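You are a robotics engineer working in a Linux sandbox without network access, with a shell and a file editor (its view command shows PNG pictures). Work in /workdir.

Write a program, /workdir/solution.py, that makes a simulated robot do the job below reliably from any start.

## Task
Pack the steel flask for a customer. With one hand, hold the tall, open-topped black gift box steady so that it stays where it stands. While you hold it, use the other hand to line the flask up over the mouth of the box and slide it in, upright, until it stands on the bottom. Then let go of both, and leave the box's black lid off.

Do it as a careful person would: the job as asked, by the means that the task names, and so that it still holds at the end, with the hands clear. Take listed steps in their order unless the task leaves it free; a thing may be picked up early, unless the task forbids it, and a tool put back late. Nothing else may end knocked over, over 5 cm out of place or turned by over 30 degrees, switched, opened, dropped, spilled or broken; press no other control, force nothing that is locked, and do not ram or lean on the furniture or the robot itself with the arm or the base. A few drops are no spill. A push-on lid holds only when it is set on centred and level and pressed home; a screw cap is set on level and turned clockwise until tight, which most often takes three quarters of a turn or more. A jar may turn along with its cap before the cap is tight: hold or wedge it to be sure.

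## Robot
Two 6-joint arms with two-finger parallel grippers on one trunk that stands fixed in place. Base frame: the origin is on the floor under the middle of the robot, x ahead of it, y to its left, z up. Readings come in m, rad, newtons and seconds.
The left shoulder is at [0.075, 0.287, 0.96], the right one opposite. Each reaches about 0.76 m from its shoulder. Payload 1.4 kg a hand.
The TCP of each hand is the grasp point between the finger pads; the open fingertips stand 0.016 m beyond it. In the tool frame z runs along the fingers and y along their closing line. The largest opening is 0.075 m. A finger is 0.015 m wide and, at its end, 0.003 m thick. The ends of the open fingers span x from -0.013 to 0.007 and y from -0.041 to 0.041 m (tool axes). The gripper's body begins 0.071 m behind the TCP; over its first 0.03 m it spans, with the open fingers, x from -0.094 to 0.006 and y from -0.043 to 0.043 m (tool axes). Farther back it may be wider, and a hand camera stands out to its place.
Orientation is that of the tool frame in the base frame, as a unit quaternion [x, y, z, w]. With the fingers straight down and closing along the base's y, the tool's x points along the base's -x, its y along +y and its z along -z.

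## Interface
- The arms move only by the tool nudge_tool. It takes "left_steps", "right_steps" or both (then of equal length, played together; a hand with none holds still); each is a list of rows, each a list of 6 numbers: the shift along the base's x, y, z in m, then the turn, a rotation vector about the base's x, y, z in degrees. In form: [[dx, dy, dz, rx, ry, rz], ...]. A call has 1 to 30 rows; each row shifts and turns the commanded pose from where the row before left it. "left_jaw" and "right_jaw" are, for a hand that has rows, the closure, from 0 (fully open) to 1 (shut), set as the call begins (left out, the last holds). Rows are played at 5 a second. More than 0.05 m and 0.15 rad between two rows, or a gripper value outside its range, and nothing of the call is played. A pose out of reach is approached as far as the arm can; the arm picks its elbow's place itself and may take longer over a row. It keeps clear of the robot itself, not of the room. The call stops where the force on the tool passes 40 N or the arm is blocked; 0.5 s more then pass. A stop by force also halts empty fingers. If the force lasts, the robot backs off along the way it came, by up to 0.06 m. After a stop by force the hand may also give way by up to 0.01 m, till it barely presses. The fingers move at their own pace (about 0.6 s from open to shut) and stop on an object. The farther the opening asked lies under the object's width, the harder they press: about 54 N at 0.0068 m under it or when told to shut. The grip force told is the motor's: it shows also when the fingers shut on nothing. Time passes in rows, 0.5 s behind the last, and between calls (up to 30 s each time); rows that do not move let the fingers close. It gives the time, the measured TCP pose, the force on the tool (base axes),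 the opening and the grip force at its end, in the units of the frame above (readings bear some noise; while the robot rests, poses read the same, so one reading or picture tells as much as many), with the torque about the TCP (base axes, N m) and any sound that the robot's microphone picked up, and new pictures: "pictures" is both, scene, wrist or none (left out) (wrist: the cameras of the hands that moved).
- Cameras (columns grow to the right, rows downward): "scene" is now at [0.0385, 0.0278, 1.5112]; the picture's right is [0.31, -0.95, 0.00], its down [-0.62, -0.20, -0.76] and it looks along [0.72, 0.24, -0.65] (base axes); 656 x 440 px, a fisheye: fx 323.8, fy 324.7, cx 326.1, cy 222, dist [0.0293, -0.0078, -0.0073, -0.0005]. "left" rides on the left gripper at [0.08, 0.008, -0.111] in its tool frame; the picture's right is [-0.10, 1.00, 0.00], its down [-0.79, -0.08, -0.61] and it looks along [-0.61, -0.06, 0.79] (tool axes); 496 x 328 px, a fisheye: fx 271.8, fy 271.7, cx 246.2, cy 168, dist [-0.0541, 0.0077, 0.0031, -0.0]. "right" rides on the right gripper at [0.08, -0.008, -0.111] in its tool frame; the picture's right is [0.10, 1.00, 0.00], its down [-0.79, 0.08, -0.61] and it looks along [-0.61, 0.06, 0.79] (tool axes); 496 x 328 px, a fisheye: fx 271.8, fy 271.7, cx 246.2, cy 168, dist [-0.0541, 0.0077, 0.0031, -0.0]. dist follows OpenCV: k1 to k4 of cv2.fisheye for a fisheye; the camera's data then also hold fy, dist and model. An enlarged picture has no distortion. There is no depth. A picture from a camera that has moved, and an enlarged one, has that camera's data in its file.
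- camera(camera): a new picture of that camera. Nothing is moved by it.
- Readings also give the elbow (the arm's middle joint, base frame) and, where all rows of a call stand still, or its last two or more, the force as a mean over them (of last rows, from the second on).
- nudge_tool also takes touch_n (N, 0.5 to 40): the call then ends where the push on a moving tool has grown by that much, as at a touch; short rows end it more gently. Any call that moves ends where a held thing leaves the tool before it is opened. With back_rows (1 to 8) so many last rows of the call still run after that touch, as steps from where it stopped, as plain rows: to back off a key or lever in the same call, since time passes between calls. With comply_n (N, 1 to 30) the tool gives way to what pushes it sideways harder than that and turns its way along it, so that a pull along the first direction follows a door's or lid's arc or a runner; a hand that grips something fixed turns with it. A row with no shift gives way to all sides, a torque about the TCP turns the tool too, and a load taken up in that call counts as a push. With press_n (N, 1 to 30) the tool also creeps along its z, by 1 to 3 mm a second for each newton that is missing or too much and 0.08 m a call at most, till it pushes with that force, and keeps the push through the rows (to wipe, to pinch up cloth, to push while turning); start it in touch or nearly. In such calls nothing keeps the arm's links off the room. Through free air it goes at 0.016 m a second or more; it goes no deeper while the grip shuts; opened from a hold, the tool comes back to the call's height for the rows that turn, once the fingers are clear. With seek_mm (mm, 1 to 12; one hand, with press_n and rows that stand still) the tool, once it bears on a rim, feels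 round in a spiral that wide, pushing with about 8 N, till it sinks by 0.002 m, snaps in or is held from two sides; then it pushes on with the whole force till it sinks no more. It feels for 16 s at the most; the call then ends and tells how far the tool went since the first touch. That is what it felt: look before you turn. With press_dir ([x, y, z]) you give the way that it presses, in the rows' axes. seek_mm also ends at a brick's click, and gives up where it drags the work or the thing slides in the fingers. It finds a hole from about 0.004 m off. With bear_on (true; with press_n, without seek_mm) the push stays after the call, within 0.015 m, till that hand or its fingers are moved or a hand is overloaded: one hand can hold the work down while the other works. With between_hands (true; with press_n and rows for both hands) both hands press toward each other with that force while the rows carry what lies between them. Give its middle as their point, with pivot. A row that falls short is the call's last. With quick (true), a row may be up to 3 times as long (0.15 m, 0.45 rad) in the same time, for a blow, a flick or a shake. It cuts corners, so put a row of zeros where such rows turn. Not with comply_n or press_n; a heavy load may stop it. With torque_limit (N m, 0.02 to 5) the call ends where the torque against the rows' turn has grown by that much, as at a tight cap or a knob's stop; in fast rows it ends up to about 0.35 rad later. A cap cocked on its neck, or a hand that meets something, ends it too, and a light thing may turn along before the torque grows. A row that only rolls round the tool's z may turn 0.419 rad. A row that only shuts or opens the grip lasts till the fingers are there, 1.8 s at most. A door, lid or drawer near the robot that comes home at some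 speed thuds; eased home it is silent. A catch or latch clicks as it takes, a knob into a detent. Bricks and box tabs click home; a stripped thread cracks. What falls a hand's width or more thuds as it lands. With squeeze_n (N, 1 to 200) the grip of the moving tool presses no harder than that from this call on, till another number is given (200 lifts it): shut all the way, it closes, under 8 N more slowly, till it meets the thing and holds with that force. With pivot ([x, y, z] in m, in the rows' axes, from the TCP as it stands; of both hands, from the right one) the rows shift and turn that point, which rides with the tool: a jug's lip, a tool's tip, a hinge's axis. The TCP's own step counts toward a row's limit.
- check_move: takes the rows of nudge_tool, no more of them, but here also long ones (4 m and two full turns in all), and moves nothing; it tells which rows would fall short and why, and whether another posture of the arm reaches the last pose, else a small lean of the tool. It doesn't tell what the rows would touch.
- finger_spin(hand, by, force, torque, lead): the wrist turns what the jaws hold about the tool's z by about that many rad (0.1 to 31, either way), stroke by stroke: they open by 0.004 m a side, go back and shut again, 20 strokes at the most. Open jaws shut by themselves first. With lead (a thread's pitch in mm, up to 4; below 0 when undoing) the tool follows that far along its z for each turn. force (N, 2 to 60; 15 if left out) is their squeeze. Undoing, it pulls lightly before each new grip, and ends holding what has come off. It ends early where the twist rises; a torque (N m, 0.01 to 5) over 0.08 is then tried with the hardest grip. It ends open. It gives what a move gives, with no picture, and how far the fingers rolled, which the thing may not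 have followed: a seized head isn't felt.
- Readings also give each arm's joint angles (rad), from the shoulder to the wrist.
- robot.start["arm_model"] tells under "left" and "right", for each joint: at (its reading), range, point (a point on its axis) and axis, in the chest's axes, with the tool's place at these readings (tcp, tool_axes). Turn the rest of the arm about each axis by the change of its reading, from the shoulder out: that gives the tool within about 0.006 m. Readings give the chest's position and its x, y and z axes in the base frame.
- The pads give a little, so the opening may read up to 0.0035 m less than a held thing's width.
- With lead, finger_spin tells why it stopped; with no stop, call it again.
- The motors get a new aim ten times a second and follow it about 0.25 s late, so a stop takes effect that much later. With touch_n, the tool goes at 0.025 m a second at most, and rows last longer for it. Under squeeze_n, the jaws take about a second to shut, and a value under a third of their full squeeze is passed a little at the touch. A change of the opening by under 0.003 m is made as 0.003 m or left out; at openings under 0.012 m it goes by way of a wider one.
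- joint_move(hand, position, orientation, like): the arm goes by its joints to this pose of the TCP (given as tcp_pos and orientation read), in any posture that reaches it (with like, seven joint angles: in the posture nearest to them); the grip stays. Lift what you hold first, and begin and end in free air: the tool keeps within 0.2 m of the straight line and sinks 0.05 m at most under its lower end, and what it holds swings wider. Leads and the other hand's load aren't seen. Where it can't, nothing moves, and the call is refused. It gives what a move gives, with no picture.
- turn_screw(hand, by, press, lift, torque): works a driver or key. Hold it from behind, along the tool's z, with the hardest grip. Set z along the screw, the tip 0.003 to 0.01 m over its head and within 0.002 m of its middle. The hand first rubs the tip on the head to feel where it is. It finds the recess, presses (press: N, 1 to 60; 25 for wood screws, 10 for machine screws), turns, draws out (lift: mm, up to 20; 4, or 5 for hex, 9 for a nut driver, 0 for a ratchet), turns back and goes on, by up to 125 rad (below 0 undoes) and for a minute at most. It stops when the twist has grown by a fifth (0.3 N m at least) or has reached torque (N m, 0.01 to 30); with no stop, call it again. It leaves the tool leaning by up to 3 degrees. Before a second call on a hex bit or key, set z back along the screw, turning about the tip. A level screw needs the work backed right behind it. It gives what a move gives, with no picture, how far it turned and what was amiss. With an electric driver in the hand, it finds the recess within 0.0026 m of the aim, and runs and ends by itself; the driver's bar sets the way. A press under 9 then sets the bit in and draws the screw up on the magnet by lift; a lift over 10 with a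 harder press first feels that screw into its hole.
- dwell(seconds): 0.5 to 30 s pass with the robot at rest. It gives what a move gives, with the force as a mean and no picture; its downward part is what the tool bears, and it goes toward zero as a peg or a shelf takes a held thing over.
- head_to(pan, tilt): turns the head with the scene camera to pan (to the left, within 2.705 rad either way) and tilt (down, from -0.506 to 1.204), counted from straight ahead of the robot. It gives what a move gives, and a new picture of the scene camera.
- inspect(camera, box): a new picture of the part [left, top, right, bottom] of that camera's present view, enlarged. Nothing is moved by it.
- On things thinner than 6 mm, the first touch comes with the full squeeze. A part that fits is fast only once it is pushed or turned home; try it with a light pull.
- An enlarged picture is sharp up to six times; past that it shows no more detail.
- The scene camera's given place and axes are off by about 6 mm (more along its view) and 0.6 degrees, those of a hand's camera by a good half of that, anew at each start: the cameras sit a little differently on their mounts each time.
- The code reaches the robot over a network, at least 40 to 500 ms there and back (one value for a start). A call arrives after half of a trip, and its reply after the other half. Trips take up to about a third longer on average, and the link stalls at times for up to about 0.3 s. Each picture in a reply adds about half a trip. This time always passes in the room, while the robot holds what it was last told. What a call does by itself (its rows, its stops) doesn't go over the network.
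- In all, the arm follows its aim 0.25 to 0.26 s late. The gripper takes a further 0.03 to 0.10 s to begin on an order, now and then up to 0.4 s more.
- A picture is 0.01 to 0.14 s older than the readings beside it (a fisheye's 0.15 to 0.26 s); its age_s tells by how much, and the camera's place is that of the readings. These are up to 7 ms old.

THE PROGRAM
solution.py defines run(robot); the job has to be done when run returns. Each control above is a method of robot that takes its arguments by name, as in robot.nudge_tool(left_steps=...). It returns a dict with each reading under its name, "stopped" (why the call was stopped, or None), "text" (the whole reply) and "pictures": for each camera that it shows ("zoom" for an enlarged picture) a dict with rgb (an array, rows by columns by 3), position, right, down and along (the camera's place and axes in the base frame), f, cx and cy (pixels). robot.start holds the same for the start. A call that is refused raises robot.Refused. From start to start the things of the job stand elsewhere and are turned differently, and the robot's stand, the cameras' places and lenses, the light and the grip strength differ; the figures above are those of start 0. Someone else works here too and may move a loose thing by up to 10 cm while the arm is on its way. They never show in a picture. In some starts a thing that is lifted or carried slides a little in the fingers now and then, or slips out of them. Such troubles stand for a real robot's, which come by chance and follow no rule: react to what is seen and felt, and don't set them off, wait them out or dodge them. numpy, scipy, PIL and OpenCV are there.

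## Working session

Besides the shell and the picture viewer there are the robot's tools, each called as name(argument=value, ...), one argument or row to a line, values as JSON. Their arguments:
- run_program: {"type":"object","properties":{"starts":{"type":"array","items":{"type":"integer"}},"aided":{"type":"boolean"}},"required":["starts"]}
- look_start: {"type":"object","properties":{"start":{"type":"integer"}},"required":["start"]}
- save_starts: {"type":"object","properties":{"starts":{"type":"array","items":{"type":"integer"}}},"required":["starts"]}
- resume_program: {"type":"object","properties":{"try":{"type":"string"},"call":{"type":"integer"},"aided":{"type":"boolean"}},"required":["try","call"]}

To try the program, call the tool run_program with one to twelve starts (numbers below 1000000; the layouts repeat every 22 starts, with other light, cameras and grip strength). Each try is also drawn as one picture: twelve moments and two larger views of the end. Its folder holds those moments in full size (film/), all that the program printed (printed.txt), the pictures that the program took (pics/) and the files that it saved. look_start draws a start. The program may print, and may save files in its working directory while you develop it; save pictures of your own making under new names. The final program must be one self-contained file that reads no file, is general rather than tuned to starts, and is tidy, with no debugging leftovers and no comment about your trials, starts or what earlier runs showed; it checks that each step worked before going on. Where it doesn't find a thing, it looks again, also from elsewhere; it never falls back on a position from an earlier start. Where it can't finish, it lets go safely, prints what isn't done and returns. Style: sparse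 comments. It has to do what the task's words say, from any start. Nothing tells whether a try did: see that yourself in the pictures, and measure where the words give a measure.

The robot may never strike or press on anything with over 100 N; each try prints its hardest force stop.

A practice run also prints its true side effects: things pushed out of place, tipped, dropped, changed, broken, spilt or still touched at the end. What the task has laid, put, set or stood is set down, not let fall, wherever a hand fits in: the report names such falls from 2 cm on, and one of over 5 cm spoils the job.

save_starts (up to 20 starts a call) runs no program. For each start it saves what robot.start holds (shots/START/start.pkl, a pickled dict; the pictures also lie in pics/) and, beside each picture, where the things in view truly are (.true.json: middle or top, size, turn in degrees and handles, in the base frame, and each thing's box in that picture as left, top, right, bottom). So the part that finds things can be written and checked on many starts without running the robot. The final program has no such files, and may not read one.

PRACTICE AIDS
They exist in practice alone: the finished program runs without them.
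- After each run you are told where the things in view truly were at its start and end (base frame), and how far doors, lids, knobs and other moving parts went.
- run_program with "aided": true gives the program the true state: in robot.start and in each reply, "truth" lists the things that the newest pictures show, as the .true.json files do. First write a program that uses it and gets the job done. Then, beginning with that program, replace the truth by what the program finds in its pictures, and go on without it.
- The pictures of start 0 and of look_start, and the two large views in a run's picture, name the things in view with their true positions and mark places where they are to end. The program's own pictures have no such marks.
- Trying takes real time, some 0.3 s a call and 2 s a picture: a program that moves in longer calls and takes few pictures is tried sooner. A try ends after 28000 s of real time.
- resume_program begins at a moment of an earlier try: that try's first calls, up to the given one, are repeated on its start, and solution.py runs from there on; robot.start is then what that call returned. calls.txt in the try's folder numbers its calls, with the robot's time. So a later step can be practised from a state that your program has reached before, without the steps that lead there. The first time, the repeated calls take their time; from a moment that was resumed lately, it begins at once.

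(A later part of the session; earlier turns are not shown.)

```bash
cd /workdir && cat build.sh && wc -l src/* && cat src/kin.py src/vis.py
```

```text
#!/bin/bash
cd /workdir; cat src/{kin,vis,shapes,arm,plan,job}.py > solution.py
[ "$1" = dev ] && cat src/rec.py >> solution.py
python3 -c "import solution"; wc -l solution.py
  146 src/arm.py
   27 src/exp1.py
   17 src/exp2.py
   43 src/exp_base.py
  181 src/job.py
  110 src/kin.py
  124 src/plan.py
   49 src/rec.py
  116 src/shapes.py
  233 src/vis.py
 1046 total
import copy
import itertools

import cv2
import numpy as np
from scipy.spatial.transform import Rotation as Rot

DEG = np.pi / 180
UP = np.array([0.0, 0.0, 1.0])
JOINTS = [0, 1, 3, 4, 5, 6]


def unit(v):
    v = np.asarray(v, float)
    return v / np.linalg.norm(v, axis=-1, keepdims=True)


def turn(vec):
    return cv2.Rodrigues(np.asarray(vec, float))[0]


def turn_vec(R):
    return Rot.from_matrix(R).as_rotvec()


def heading(yaw):
    return np.array([np.cos(yaw), np.sin(yaw), 0.0])


def tool_axes(yaw, pitch):
    """Fingers point toward yaw, pitch below level, and close along a level line."""
    z = heading(yaw) * np.cos(pitch) - UP * np.sin(pitch)
    y = heading(yaw + np.pi / 2)
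    return np.column_stack([np.cross(y, z), y, z])


def between(a, b):
    """The smallest turn that takes direction a to b."""
    axis = np.cross(a, b)
    size = np.linalg.norm(axis) + 1e-12
    return turn(axis / size * np.arctan2(size, a @ b))


def yaw_of(v):
    return float(np.arctan2(v[1], v[0]))


def wrap(angle):
    return (angle + np.pi) % (2 * np.pi) - np.pi


class Pose:
    def __init__(self, pos, R=None):
        self.pos, self.R = np.array(pos, float), np.eye(3) if R is None else R

    def __iter__(self):
        return iter((self.pos, self.R))

    def __mul__(self, other):
        return Pose(self.at(other.pos), self.R @ other.R)

    def at(self, local):
        return np.asarray(local) @ self.R.T + self.pos

    def inverse(self):
        return Pose(-self.pos @ self.R, self.R.T)

    def shifted(self, by):
        return Pose(self.pos + by, self.R)

    def toward(self, other, share):
        return Pose(self.pos + share * (other.pos - self.pos), turn(share * turn_vec(other.R @ self.R.T)) @ self.R)


class Chain:
    def __init__(self, start, side):
        m = start["arm_model"][side]
        origin, axes = np.array(start["chest position"]), np.array(start["chest axes"]).T
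        self.at = np.array(m["at"])[JOINTS]
        self.lo, self.hi = np.array(m["range"])[JOINTS].T
        self.points = np.array(m["point"])[JOINTS] @ axes.T + origin
        self.axes = unit(np.array(m["axis"])[JOINTS] @ axes.T)
        self.tcp = axes @ np.array(m["tcp"]) + origin
        self.R = Rot.from_matrix(axes @ np.array(m["tool_axes"]).T).as_matrix()

    def forward(self, q):
        R, t = np.eye(3), np.zeros(3)
        points, axes = [], []
        for p, a, d in zip(self.points, self.axes, q - self.at):
            points.append(R @ p + t)
            axes.append(R @ a)
            step = turn(a * d)
            t = t + R @ (p - step @ p)
            R = R @ step
        return R @ self.tcp + t, R @ self.R, np.array(points), np.array(axes)

    def solve(self, pos, R, q):
        q = np.array(q, float)
        for _ in range(40):
            p, Rq, points, axes = self.forward(q)
            err = np.r_[pos - p, 0.2 * cv2.Rodrigues(R @ Rq.T)[0].ravel()]
            if np.linalg.norm(err) < 2e-4:
                return q
            J = np.vstack([np.cross(axes, p - points).T, 0.2 * axes.T])
            dq = np.linalg.solve(J.T @ J + 1e-5 * np.eye(6), J.T @ err)
            q = np.clip(q + dq * min(1.0, 0.4 / np.abs(dq).max()), self.lo, self.hi)
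        return None

    def margin(self, q):
        return float(np.minimum(q - self.lo, self.hi - q).min())


class Camera:
    def __init__(self, pic):
        self.size = np.array(np.shape(pic["rgb"])[1::-1])
        self.origin = np.array(pic["position"], float)
        self.axes = Rot.from_matrix([pic["right"], pic["down"], pic["along"]]).as_matrix()
        self.f = np.array([pic["f"], pic.get("fy", pic["f"])])
        self.centre = np.array([pic["cx"], pic["cy"]])
        self.dist = pic["dist"] if pic.get("model") == "fisheye" else None

    @property
    def pose(self):
        return Pose(self.origin, self.axes.T)

    @pose.setter
    def pose(self, pose):
        self.origin, self.axes = pose.pos, pose.R.T

    def project(self, points):
        d = (points - self.origin) @ self.axes.T
        if self.dist is None:
            return self.centre + self.f * d[..., :2] / np.maximum(d[..., 2:], 1e-4)
        r = np.linalg.norm(d[..., :2], axis=-1, keepdims=True) + 1e-9
        a = np.arctan2(r, d[..., 2:])
        return self.centre + self.f * d[..., :2] / r * a * np.polyval([*self.dist[::-1], 1], np.minimum(a, 1.4) ** 2)

    def scale(self, point):
        return self.f[0] / np.linalg.norm(point - self.origin)

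    def frame(self, points):
        """The square part of the picture that holds the points."""
        uv = np.clip(self.project(points), 0, self.size - 1)
        side = np.clip(np.ptp(uv, axis=0).max(), 90, self.size.min() - 1)
        corner = np.clip((uv.min(0) + uv.max(0) - side) / 2, 0, self.size - 1 - side)
        return [int(c) for c in (*corner, *(corner + side))]


class View(Camera):
    """A picture with its colour gradients and a mask of what other things hide."""

    def __init__(self, pic):
        super().__init__(pic)
        self.rgb = np.asarray(pic["rgb"])
        tone = cv2.GaussianBlur(np.sqrt(self.rgb.astype(np.float32) + 8), (0, 0), 1.0)
        self.gx = cv2.Sobel(tone, -1, 1, 0, scale=0.125)
        self.gy = cv2.Sobel(tone, -1, 0, 1, scale=0.125)
        self.hidden = np.zeros(self.rgb.shape[:2], np.uint8)

    def hide(self, solids):
        for points in solids:
            points = points[(points - self.origin) @ self.axes[2] > 0.02]
            if len(points) > 2:
                hull = cv2.convexHull(self.project(points).astype(np.int32))
                cv2.fillConvexPoly(self.hidden, hull, 1)
                cv2.polylines(self.hidden, [hull], True, 1, 7)
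        return self

    def behind(self, solids):
        view = copy.copy(self)
        view.hidden = self.hidden.copy()
        return view.hide(solids)

    def sees(self, uv):
        inside = ((uv > 3) & (uv < self.size - 4)).all(-1)
        u, v = np.moveaxis(np.clip(uv, 0, self.size - 1).astype(int), -1, 0)
        return inside & (self.hidden[v, u] == 0)

    def trace(self, shape, pos, R):
        """The visible outline: points, pixels, outward normals, weights and dark-inside flags."""
        rows = shape((self.origin - pos) @ R)
        points = rows[:, :3] @ R.T + pos
        uv = self.project(points)
        along = unit(self.project(points + 1e-4 * rows[:, 3:6] @ R.T) - uv + 1e-9)
        keep = self.sees(uv)
        normal = along[:, ::-1] * [1, -1]
        return points[keep], uv[keep], normal[keep], rows[keep, 6], rows[keep, 7] > 0

    def edges(self, uv, normal, dark, reach):
        """Offsets and strengths (0 to 1) of the edges that cross each normal."""
        steps = np.arange(-reach - 1, reach + 2)
        along = normal[:, ::-1] * [-1, 1]
        n, t = normal[:, None, :, None], along[:, None, :, None]
        across = aside = 0
        for k in (-3, -1, 1, 3):
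            grid = (uv[:, None] + steps[:, None] * normal[:, None] + k * along[:, None]).astype(np.float32)
            g = np.stack([cv2.remap(im, grid, None, cv2.INTER_LINEAR) for im in (self.gx, self.gy)], 2)
            across, aside = across + (g * n).sum(2) / 4, aside + (g * t).sum(2) / 4
        size, off = np.linalg.norm(across, axis=-1), np.linalg.norm(aside, axis=-1)
        strength = edge_strength(size) * (size ** 2 / (size ** 2 + off ** 2 + 1e-9)) ** 4
        strength = strength * np.where(dark[:, None] & (across.sum(-1) < 0), 0.2, 1.0)
        a, b, c = size[:, :-2], size[:, 1:-1], size[:, 2:]
        peak = (b > a) & (b >= c)
        offset = steps[1:-1] + peak * 0.5 * (c - a) / np.maximum(2 * b - a - c, 1e-9)
        return offset, strength[:, 1:-1] * peak

    def edge_maps(self, cell):
        """For 24 directions of the normal, the edge strength near each cell: of either sign, and dark inside."""
        cols, rows = self.size // cell
        total = (self.gx ** 2 + self.gy ** 2).sum(-1) + 1e-9
        strength = edge_strength(np.sqrt(total))
        xx, xy, yy = [(a * b).sum(-1) / total for a, b in ((self.gx, self.gx), (self.gx, self.gy), (self.gy, self.gy))]
        sx, sy = self.gx.sum(-1), self.gy.sum(-1)
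        maps = np.zeros((2, 24, rows, cols), np.float32)
        for k in range(24):
            c, s = float(np.cos(k * np.pi / 12)), float(np.sin(k * np.pi / 12))
            m = strength * cv2.pow(c * c * xx + 2 * c * s * xy + s * s * yy, 8) * (c * sx + s * sy > 0)
            m = cv2.dilate(cv2.blur(m, (3, 3)), np.ones((cell | 1, cell | 1), np.uint8))
            maps[1, k] = cv2.resize(m[:rows * cell, :cols * cell], (cols, rows), interpolation=cv2.INTER_AREA)
        maps[0] = np.maximum(maps[1], np.roll(maps[1], 12, 0))
        return maps - 0.7 * maps.mean(1, keepdims=True)


def edge_strength(size):
    return 0.6 * size ** 2 / (size ** 2 + 0.17 ** 2) + 0.4 * size / (size + 0.8)


def direction_bin(normal):
    return np.round(np.arctan2(normal[..., 1], normal[..., 0]) * 12 / np.pi).astype(int) % 24


class Guess(Pose):
    """A pose, and how well it is known: information over a shift (m) and a turn (rad)."""

    def __init__(self, pos, R, shift=1.0, tilt=1.0, spin=None, info=None):
        super().__init__(pos, R)
        spread = np.r_[np.broadcast_to(shift, 3), tilt, tilt, tilt if spin is None else spin]
        self.info = np.diag(spread ** -2.0) if info is None else info
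        self.support = 0.0

    def offset(self, pos, R):
        return np.r_[pos - self.pos, cv2.Rodrigues(R @ self.R.T)[0].ravel()]

    def loosened(self, shift, tilt):
        spread = np.linalg.inv(self.info) + np.diag([shift ** 2] * 3 + [tilt ** 2] * 3)
        return Guess(*self, info=np.linalg.inv(spread))

    def surprise(self, other):
        d = self.offset(other.pos, other.R)
        return float(d @ self.info @ d)


def fit(views, shape, prior, begin=None, widths=(5.0, 2.5, 1.3), least=0):
    """Pulls a shape's outline onto the nearest edges. support is the share of it that lies on edges."""
    pos, R = begin or (prior.pos, prior.R)
    for width in widths:
        parts = []
        for view in views:
            points, uv, normal, weight, dark = view.trace(shape, pos, R)
            if len(points) < 8:
                continue
            slope = np.stack([((view.project(points + 1e-5 * e) - uv) * normal).sum(1) / 1e-5 for e in np.eye(3)], 1)
            J = np.hstack([slope, np.cross(points - pos, slope)])
            parts.append((J, weight, *view.edges(uv, normal, dark, int(3 * width) + 2)))
        if not parts:
            return Guess(pos, R, info=prior.info)
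        J, weight, offset, strength = map(np.concatenate, zip(*parts))
        step, index = np.zeros(6), np.arange(len(J))
        for _ in range(5):
            match = strength * np.exp(-0.5 * ((offset - (J @ step)[:, None]) / width) ** 2)
            best = match.argmax(1)
            w = weight * match[index, best] / (1.0 + width) ** 2
            info = prior.info + (J.T * w) @ J
            step = np.linalg.solve(info, (J.T * w) @ offset[index, best] - prior.info @ prior.offset(pos, R))
        pos, R = pos + step[:3], turn(step[3:]) @ R
    found = Guess(pos, R, info=info)
    found.support = float(weight @ match[index, best] / max(least, weight.sum() + 3))
    return found


def slide(view, shape, begins, reach, ways, least=0):
    """Slides the outline of each beginning pose up to reach (m) along two ways. Gives the matches, best first."""
    scale = view.scale(begins[len(begins) // 2][0])
    cell = int(np.clip(0.0015 * scale, 2, 6))
    n = int(reach * scale / cell) + 1
    maps = np.pad(view.edge_maps(cell), [(0, 0), (0, 0), (n, n + 1), (n, n + 1)])
    windows = np.lib.stride_tricks.sliding_window_view(maps, (2 * n + 1, 2 * n + 1), (2, 3))
    grid = np.stack(np.meshgrid(*[np.arange(-n, n + 1)] * 2), -1)
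    matches = []
    for pos, R in begins:
        points, uv, normal, weight, dark = view.trace(shape, pos, R)
        if len(uv) < 8:
            continue
        u, v = (uv // cell).astype(int).T
        score = np.tensordot(weight.astype(np.float32), windows[dark.astype(int), direction_bin(normal), v, u], 1)
        score = score / max(least, weight.sum() + 3) - 0.02 * (grid ** 2).sum(-1) / n ** 2
        slope = np.stack([(view.project(points + 1e-4 * way) - uv).mean(0) for way in ways], 1) / 1e-4
        for _ in range(2):
            best = np.unravel_index(score.argmax(), score.shape)
            matches.append((score[best], pos + np.linalg.solve(slope, grid[best] * cell) @ ways, R))
            score[np.abs(grid - grid[best]).max(-1) < 4] = -1
    return [m[1:] for m in sorted(matches, key=lambda m: -m[0])]


def search(view, shape, prior, reach, depths=(0,), rolls=(0,), spins=(0,)):
    """Finds a shape near its expected pose."""
    ray = unit(prior.pos - view.origin)
    level = unit(ray * [1, 1, 0])
    begins = [(prior.pos + ray * d, turn(level * a) @ turn(UP * b) @ prior.R) for d in depths for a in rolls for b in spins]
    matches = slide(view, shape, begins, reach, view.axes[:2])
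    fits = [fit([view], shape, prior, m) for m in matches[:7] + [None]]
    best = max(fits, key=lambda g: g.support - 0.003 * prior.surprise(g))
    return fit([view], shape, prior, (best.pos, best.R), (2.5, 1.3))


def scan(view, shape, height, turns):
    """Places all over the counter where the shape may stand, best first."""
    begins = [(np.array([x, y, height]), R) for x in np.arange(0.27, 0.73, 0.055) for y in np.arange(-0.42, 0.48, 0.055) for R in turns]
    least = 0.85 * shape(view.origin - [0.5, 0, height])[:, 6].sum()
    picked = []
    for pos, R in slide(view, shape, begins, 0.032, np.eye(3)[:2], least):
        if sum(np.linalg.norm(pos - p) < 0.04 for p, _ in picked) < 3:
            picked.append((pos, R))
        if len(picked) == 18:
            break
    fits = [fit([view], shape, Guess(pos, R, (0.02, 0.02, 0.012), 0.008, 0.2), widths=(3.0, 1.5, 0.9), least=least) for pos, R in picked]
    return sorted(fits, key=lambda g: -g.support)


def stroke(a, b, weight=1.0, eye=None, inner=None, gap=0.003):
    """Outline rows along a line. With inner, a point on its dark side, it runs so that the normal points away from that."""
    a, b = np.array(a, float), np.array(b, float)
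    if inner is not None and np.cross(b - a, a - eye) @ (inner - a) > 0:
        a, b = b, a
    n = max(1, int(np.linalg.norm(b - a) / gap))
    points = a + (b - a) * ((np.arange(n) + 0.5) / n)[:, None]
    return np.hstack([points, np.tile([*unit(b - a), weight, inner is not None], (n, 1))])


def arc(radius, z, middle, half, weight=1.0):
    a = middle + np.linspace(-half, half, max(2, int(2 * half * radius / 0.0025)))
    c, s, one = np.cos(a), np.sin(a), np.ones(len(a))
    return np.column_stack([radius * c, radius * s, z * one, -s, c, 0 * one, weight * one, 0 * one])
```

```bash
cd /workdir && cat src/shapes.py src/arm.py
```

```text
BOX_HALF, NECK_HALF = np.array([0.0425, 0.032]), np.array([0.040, 0.0295])
BOX_HEIGHT, NECK_HEIGHT, BOX_FLOOR, LID_HEIGHT = 0.176, 0.019, 0.002, 0.043
FLASK_RADIUS, CAP_RADIUS = 0.026, 0.023
FLASK_HEIGHT, CAP_HEIGHT, SHOULDER_DEPTH = 0.186, 0.036, 0.048
CAP_FILLET, FOOT_FILLET = 0.002, 0.002
PROUD = FLASK_HEIGHT + BOX_FLOOR - BOX_HEIGHT
OPEN = 0.075


def rounded_rim(eye, radius, z, fillet, side, middle, half):
    rows = arc(radius - fillet, z - side * fillet, middle, half)
    out = unit(np.cross(rows[:, 3:6], eye - rows[:, :3]))
    rows[:, :3] += fillet * out * np.sign(out[:, 2:]) * side
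    return rows


def flask_outline(eye):
    """The flask as seen from eye. Its origin is the middle of the cap's top."""
    far, toward = max(np.hypot(*eye[:2]), 0.03), np.arctan2(eye[1], eye[0])
    rows = [rounded_rim(eye, CAP_RADIUS, 0, CAP_FILLET, 1, toward + np.pi * (eye[2] > 0), 1.3),
            rounded_rim(eye, FLASK_RADIUS, -FLASK_HEIGHT, FOOT_FILLET, -1, toward + np.pi * (eye[2] < -FLASK_HEIGHT), 1.4),
            arc(CAP_RADIUS - 0.0005, -CAP_HEIGHT, toward, 1.2)]
    if eye[2] > 0.02:
        rows += [arc(CAP_RADIUS - 0.0003, -0.0012, toward, 1.3, 0.4), arc(FLASK_RADIUS, -SHOULDER_DEPTH, toward, 1.3, 0.4)]
    for radius, top, bottom in ((CAP_RADIUS, 0.003, CAP_HEIGHT - 0.001), (FLASK_RADIUS, SHOULDER_DEPTH + 0.002, FLASK_HEIGHT - 0.003)):
        for side in (1, -1):
            limb = radius * heading(toward + side * np.arccos(radius / far))
            rows.append(stroke(limb - UP * top, limb - UP * bottom))
    return np.vstack(rows)


def stack_outline(eye, tiers):
    """Black cuboids (half sizes, top depth, bottom depth), one under the other."""
    hx, hy = tiers[-1][0]
    front = [eye[0] > hx, eye[1] > hy, eye[0] < -hx, eye[1] < -hy]
    signs = np.array([[1, -1, 0], [1, 1, 0], [-1, 1, 0], [-1, -1, 0]])
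    rings = [(signs * [*half, 0] - UP * top, signs * [*half, 0] - UP * bottom) for half, top, bottom in tiers]
    rim, foot = rings[0][0], rings[-1][1]
    lines = []
    for i in range(4):
        j = (i + 1) % 4
        if front[i] != front[i - 1]:
            lines += [(top[i], bottom[i]) for top, bottom in rings]
        if front[i] != (eye[2] > 0):
            lines.append((rim[i], rim[j]))
        if front[i]:
            lines.append((foot[i], foot[j]))
    return np.vstack([stroke(a, b, 1.0, eye, foot.mean(0) / 2) for a, b in lines])


def box_outline(eye):
    """The box as seen from eye. Its origin is the middle of the mouth, its x the long way."""
    return stack_outline(eye, [(NECK_HALF, 0, NECK_HEIGHT), (BOX_HALF, NECK_HEIGHT, BOX_HEIGHT)])


def lid_outline(eye):
    return stack_outline(eye, [(BOX_HALF, 0, LID_HEIGHT)])


def finger_corners(opening, side):
    corners = [(-41.5, 0, -36), (-6.3, 0, 15.5), (6.5, 0, 15.2), (6.5, 2.6, 15.2), (8.7, 6.1, -14.1), (13.7, 17.7, -55.8)]
    return (np.array(corners) / 1000 + [0, opening / 2, 0]) * [1, side, 1]


def open_hand_outline(eye, mirror):
    """The open fingers and the rails between them, in the tool frame."""
    rows = []
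    for side in (1, -1):
        corners, inner = finger_corners(OPEN, side), np.array([0.012, side * 0.0395, -0.05])
        rows += [stroke(a, b, 1.0, eye, inner) for a, b in zip(corners, corners[1:])]
    for x, side in ((0.008, mirror), (-0.0123, -mirror)):
        rows.append(stroke((x, side * 0.005, -0.064), (x, side * 0.024, -0.064), 1.5, eye, np.array([-0.03, 0, -0.08])))
    return np.vstack(rows)


def cuboid(xs, ys, zs):
    return np.array([(x, y, z) for x in xs for y in ys for z in zs])


def hand_solids(opening):
    """Convex parts of a hand in its tool frame, as its own camera sees them."""
    fingers = [np.vstack([finger_corners(opening, side), cuboid((0.016, -0.055), side * (opening / 2 + np.array([0, 0.018])), [-0.07])])
               for side in (1, -1)]
    return fingers + [cuboid((0.008, -0.06), (-0.055, 0.055), (-0.064, -0.1))]


def flask_solids(flask):
    return [flask.at(np.vstack([arc(FLASK_RADIUS + 0.002, z, 0, np.pi)[:, :3] for z in (0, -FLASK_HEIGHT - 0.002)]))]


def box_corners(margin=0.0):
    hx, hy = BOX_HALF + margin
    return cuboid((-hx, hx), (-hy, hy), (margin, -BOX_HEIGHT - margin))


def near_walls(box, eye):
    corners, eye = box_corners(), box.inverse().at(eye)
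    return [box.at(corners[corners[:, k] * eye[k] > 0]) for k in (0, 1) if abs(eye[k]) > BOX_HALF[k]]


def box_gap(balls, box):
    local = box.inverse().at(balls[:, :3])
    out = np.maximum(np.column_stack([np.abs(local[:, :2]) - BOX_HALF, local[:, 2]]), 0)
    return float((np.linalg.norm(out, axis=1) - balls[:, 3]).min())


def flask_gap(balls, flask):
    local = flask.inverse().at(balls[:, :3])
    out = np.maximum([np.hypot(local[:, 0], local[:, 1]) - FLASK_RADIUS, local[:, 2], -FLASK_HEIGHT - local[:, 2]], 0)
    return float((np.linalg.norm(out, axis=0) - balls[:, 3]).min())


def ball_gap(a, b):
    return float((np.linalg.norm(a[:, None, :3] - b[:, :3], axis=-1) - a[:, 3:] - b[:, 3]).min())


class Trouble(Exception):
    """A step didn't work out."""


class Rig:
    def __init__(self, robot):
        self.robot, self.state = robot, dict(robot.start)
        self.head = Camera(robot.start["pictures"]["scene"])
        self.left, self.right = Arm(self, "left"), Arm(self, "right")

    def call(self, name, **args):
        try:
            reply = getattr(self.robot, name)(**args)
        except self.robot.Refused as why:
            raise Trouble(f"{name} was refused: {why}")
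        self.state.update(reply)
        return reply

    def turn_head(self, pan, tilt):
        self.head = Camera(self.call("head_to", pan=pan, tilt=tilt)["pictures"]["scene"])

    def zoom(self, camera, box):
        return View(self.call("inspect", camera=camera, box=box)["pictures"]["zoom"])

    def look(self, points):
        """An enlarged scene picture of the points, with the arms masked."""
        view = self.zoom("scene", self.head.frame(points))
        ring = arc(0.006, 0, 0, np.pi)[:, :3] / 0.006
        for arm in (self.left, self.right):
            view.hide([b[:3] + b[3] * ring @ between(UP, unit(b[:3] - view.origin)).T for b in arm.balls()])
        return view


class Arm:
    def __init__(self, rig, side):
        self.rig, self.side = rig, side
        self.mirror = 1 if side == "right" else -1
        self.chain = Chain(rig.state, side)
        self.aim = self.pose
        self.camera = Camera(rig.state["pictures"][side])
        self.mount = self.pose.inverse() * self.camera.pose

    def reading(self, name):
        return self.rig.state[f"{self.side}_{name}"]

    @property
    def pose(self):
        return Pose(self.reading("tcp_pos"), Rot.from_quat(self.reading("orientation")).as_matrix())

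    @property
    def joints(self):
        return np.array(self.reading("joint angles"))[JOINTS]

    @property
    def width(self):
        return self.reading("width")

    def bearing(self, pos):
        return yaw_of(pos - self.chain.points[0])

    def reach(self, pose):
        """Joint angles for the pose with the elbow up, or None."""
        bearing = self.bearing(pose.pos - 0.17 * pose.R[:, 2] + 0.1 * heading(self.bearing(pose.pos)))
        return self.chain.solve(*pose, [self.mirror * bearing, 0.2, 1.8, 0, np.pi / 2, 0])

    def balls(self, q=None, opening=None):
        """Balls (x, y, z, radius) that cover the arm: 8 for the fingers, then the body, camera, wrist and links."""
        pos, R, points, _ = self.chain.forward(self.joints if q is None else q)
        w = (self.width if opening is None else opening) * 500
        pair = [(0, w + 1, 6, 9), (-8, w, -20, 16), (-4, w + 2, -52, 19), (-40, w, -55, 20), (-18, 22, -86, 26), (-68, 22, -86, 28)]
        hand = np.array([(x, side * y, z, r) for x, y, z, r in pair for side in (1, -1)]
                        + [(-44, 0, -122, 36), (-44, 0, -166, 38), (-88, 0, -166, 40),
                           (20, 0, -105, 12), (50, 0, -108, 12), (80, -8 * self.mirror, -113, 21)]) / 1000
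        links = [(*(points[i] + s * (points[i + 1] - points[i])), 0.046) for i in (1, 2) for s in (0.2, 0.4, 0.6, 0.8, 1.0)]
        return np.vstack([np.column_stack([hand[:, :3] @ R.T + pos, hand[:, 3]]), links])

    def follow(self, poses, rest=1, jaw=None, **options):
        """Plays the poses as rows. Gives the reason if the move was stopped."""
        poses = list(poses) + [poses[-1]] * rest
        if jaw is not None:
            options[f"{self.side}_jaw"] = jaw
        for k in range(0, len(poses), 30):
            part = poses[k:k + 30]
            rows = [np.r_[b.pos - a.pos, turn_vec(b.R @ a.R.T) / DEG].tolist() for a, b in zip([self.aim] + part, part)]
            stopped = self.rig.call("nudge_tool", **{f"{self.side}_steps": rows}, **options)["stopped"]
            self.aim = self.pose if stopped else part[-1]
            if stopped:
                return stopped
        return None

    def line(self, goals, step):
        """Rows through the goals, easing in and out."""
        poses, last = [], self.aim
        for goal in goals:
            size = max(np.linalg.norm(goal.pos - last.pos) / step, np.linalg.norm(turn_vec(goal.R @ last.R.T)) / 0.09)
            n = int(size) + 1
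            poses += [last.toward(goal, 0.5 - 0.5 * np.cos(np.pi * k / n)) for k in range(1, n + 1)]
            last = goal
        return poses

    def go(self, *goals, step=0.028, **options):
        stopped = self.follow(self.line(goals, step), **options)
        if stopped:
            raise Trouble(f"the {self.side} arm was stopped: {stopped}")

    def corrected(self, goal, gain=1.0):
        """The aim that brings the tool to goal, given how it trails its aim now."""
        now = self.pose
        goal = now.toward(goal, gain)
        lag = self.aim.pos - now.pos
        twist = turn_vec(self.aim.R @ now.R.T)
        return Pose(goal.pos + np.clip(lag, -0.04, 0.04), turn(np.clip(twist, -0.15, 0.15)) @ goal.R)

    def settle(self, goal, within, step=0.015, tries=6):
        for k in range(tries):
            self.go(self.corrected(goal), step=step)
            if np.linalg.norm(goal.pos - self.pose.pos) < within:
                return

    def grip(self, squeeze):
        self.follow([self.aim], rest=8, jaw=1.0, squeeze_n=squeeze)

    def open(self, width=OPEN):
        self.follow([self.aim], rest=4, jaw=1 - width / OPEN)

    def look(self, points):
        """An enlarged picture from the hand's camera, with the hand masked."""
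        self.camera.pose = self.pose * self.mount
        view = self.rig.zoom(self.side, self.camera.frame(points))
        view.pose = self.camera.pose
        return view.hide([self.pose.at(s) for s in hand_solids(self.width)])

    def calibrate(self):
        """Finds where the camera truly sits from the outline of the open fingers."""
        view = View(self.rig.call("camera", camera=self.side)["pictures"][self.side])
        view.pose = self.mount
        rows = open_hand_outline(view.origin, self.mirror)
        rows[:, :3] -= view.origin
        prior = Guess(view.origin, np.eye(3), 0.004, 0.004)
        shifts = np.vstack([np.zeros(3), 0.005 * np.eye(3), -0.005 * np.eye(3)])
        best = max((fit([view], lambda eye: rows, prior, prior.shifted(d), (6, 3, 1.5, 1)) for d in shifts), key=lambda g: g.support)
        if best.support < 0.35:
            raise Trouble(f"the {self.side} camera doesn't show its fingers")
        self.mount = (best * Pose(-view.origin)).inverse() * self.mount
```

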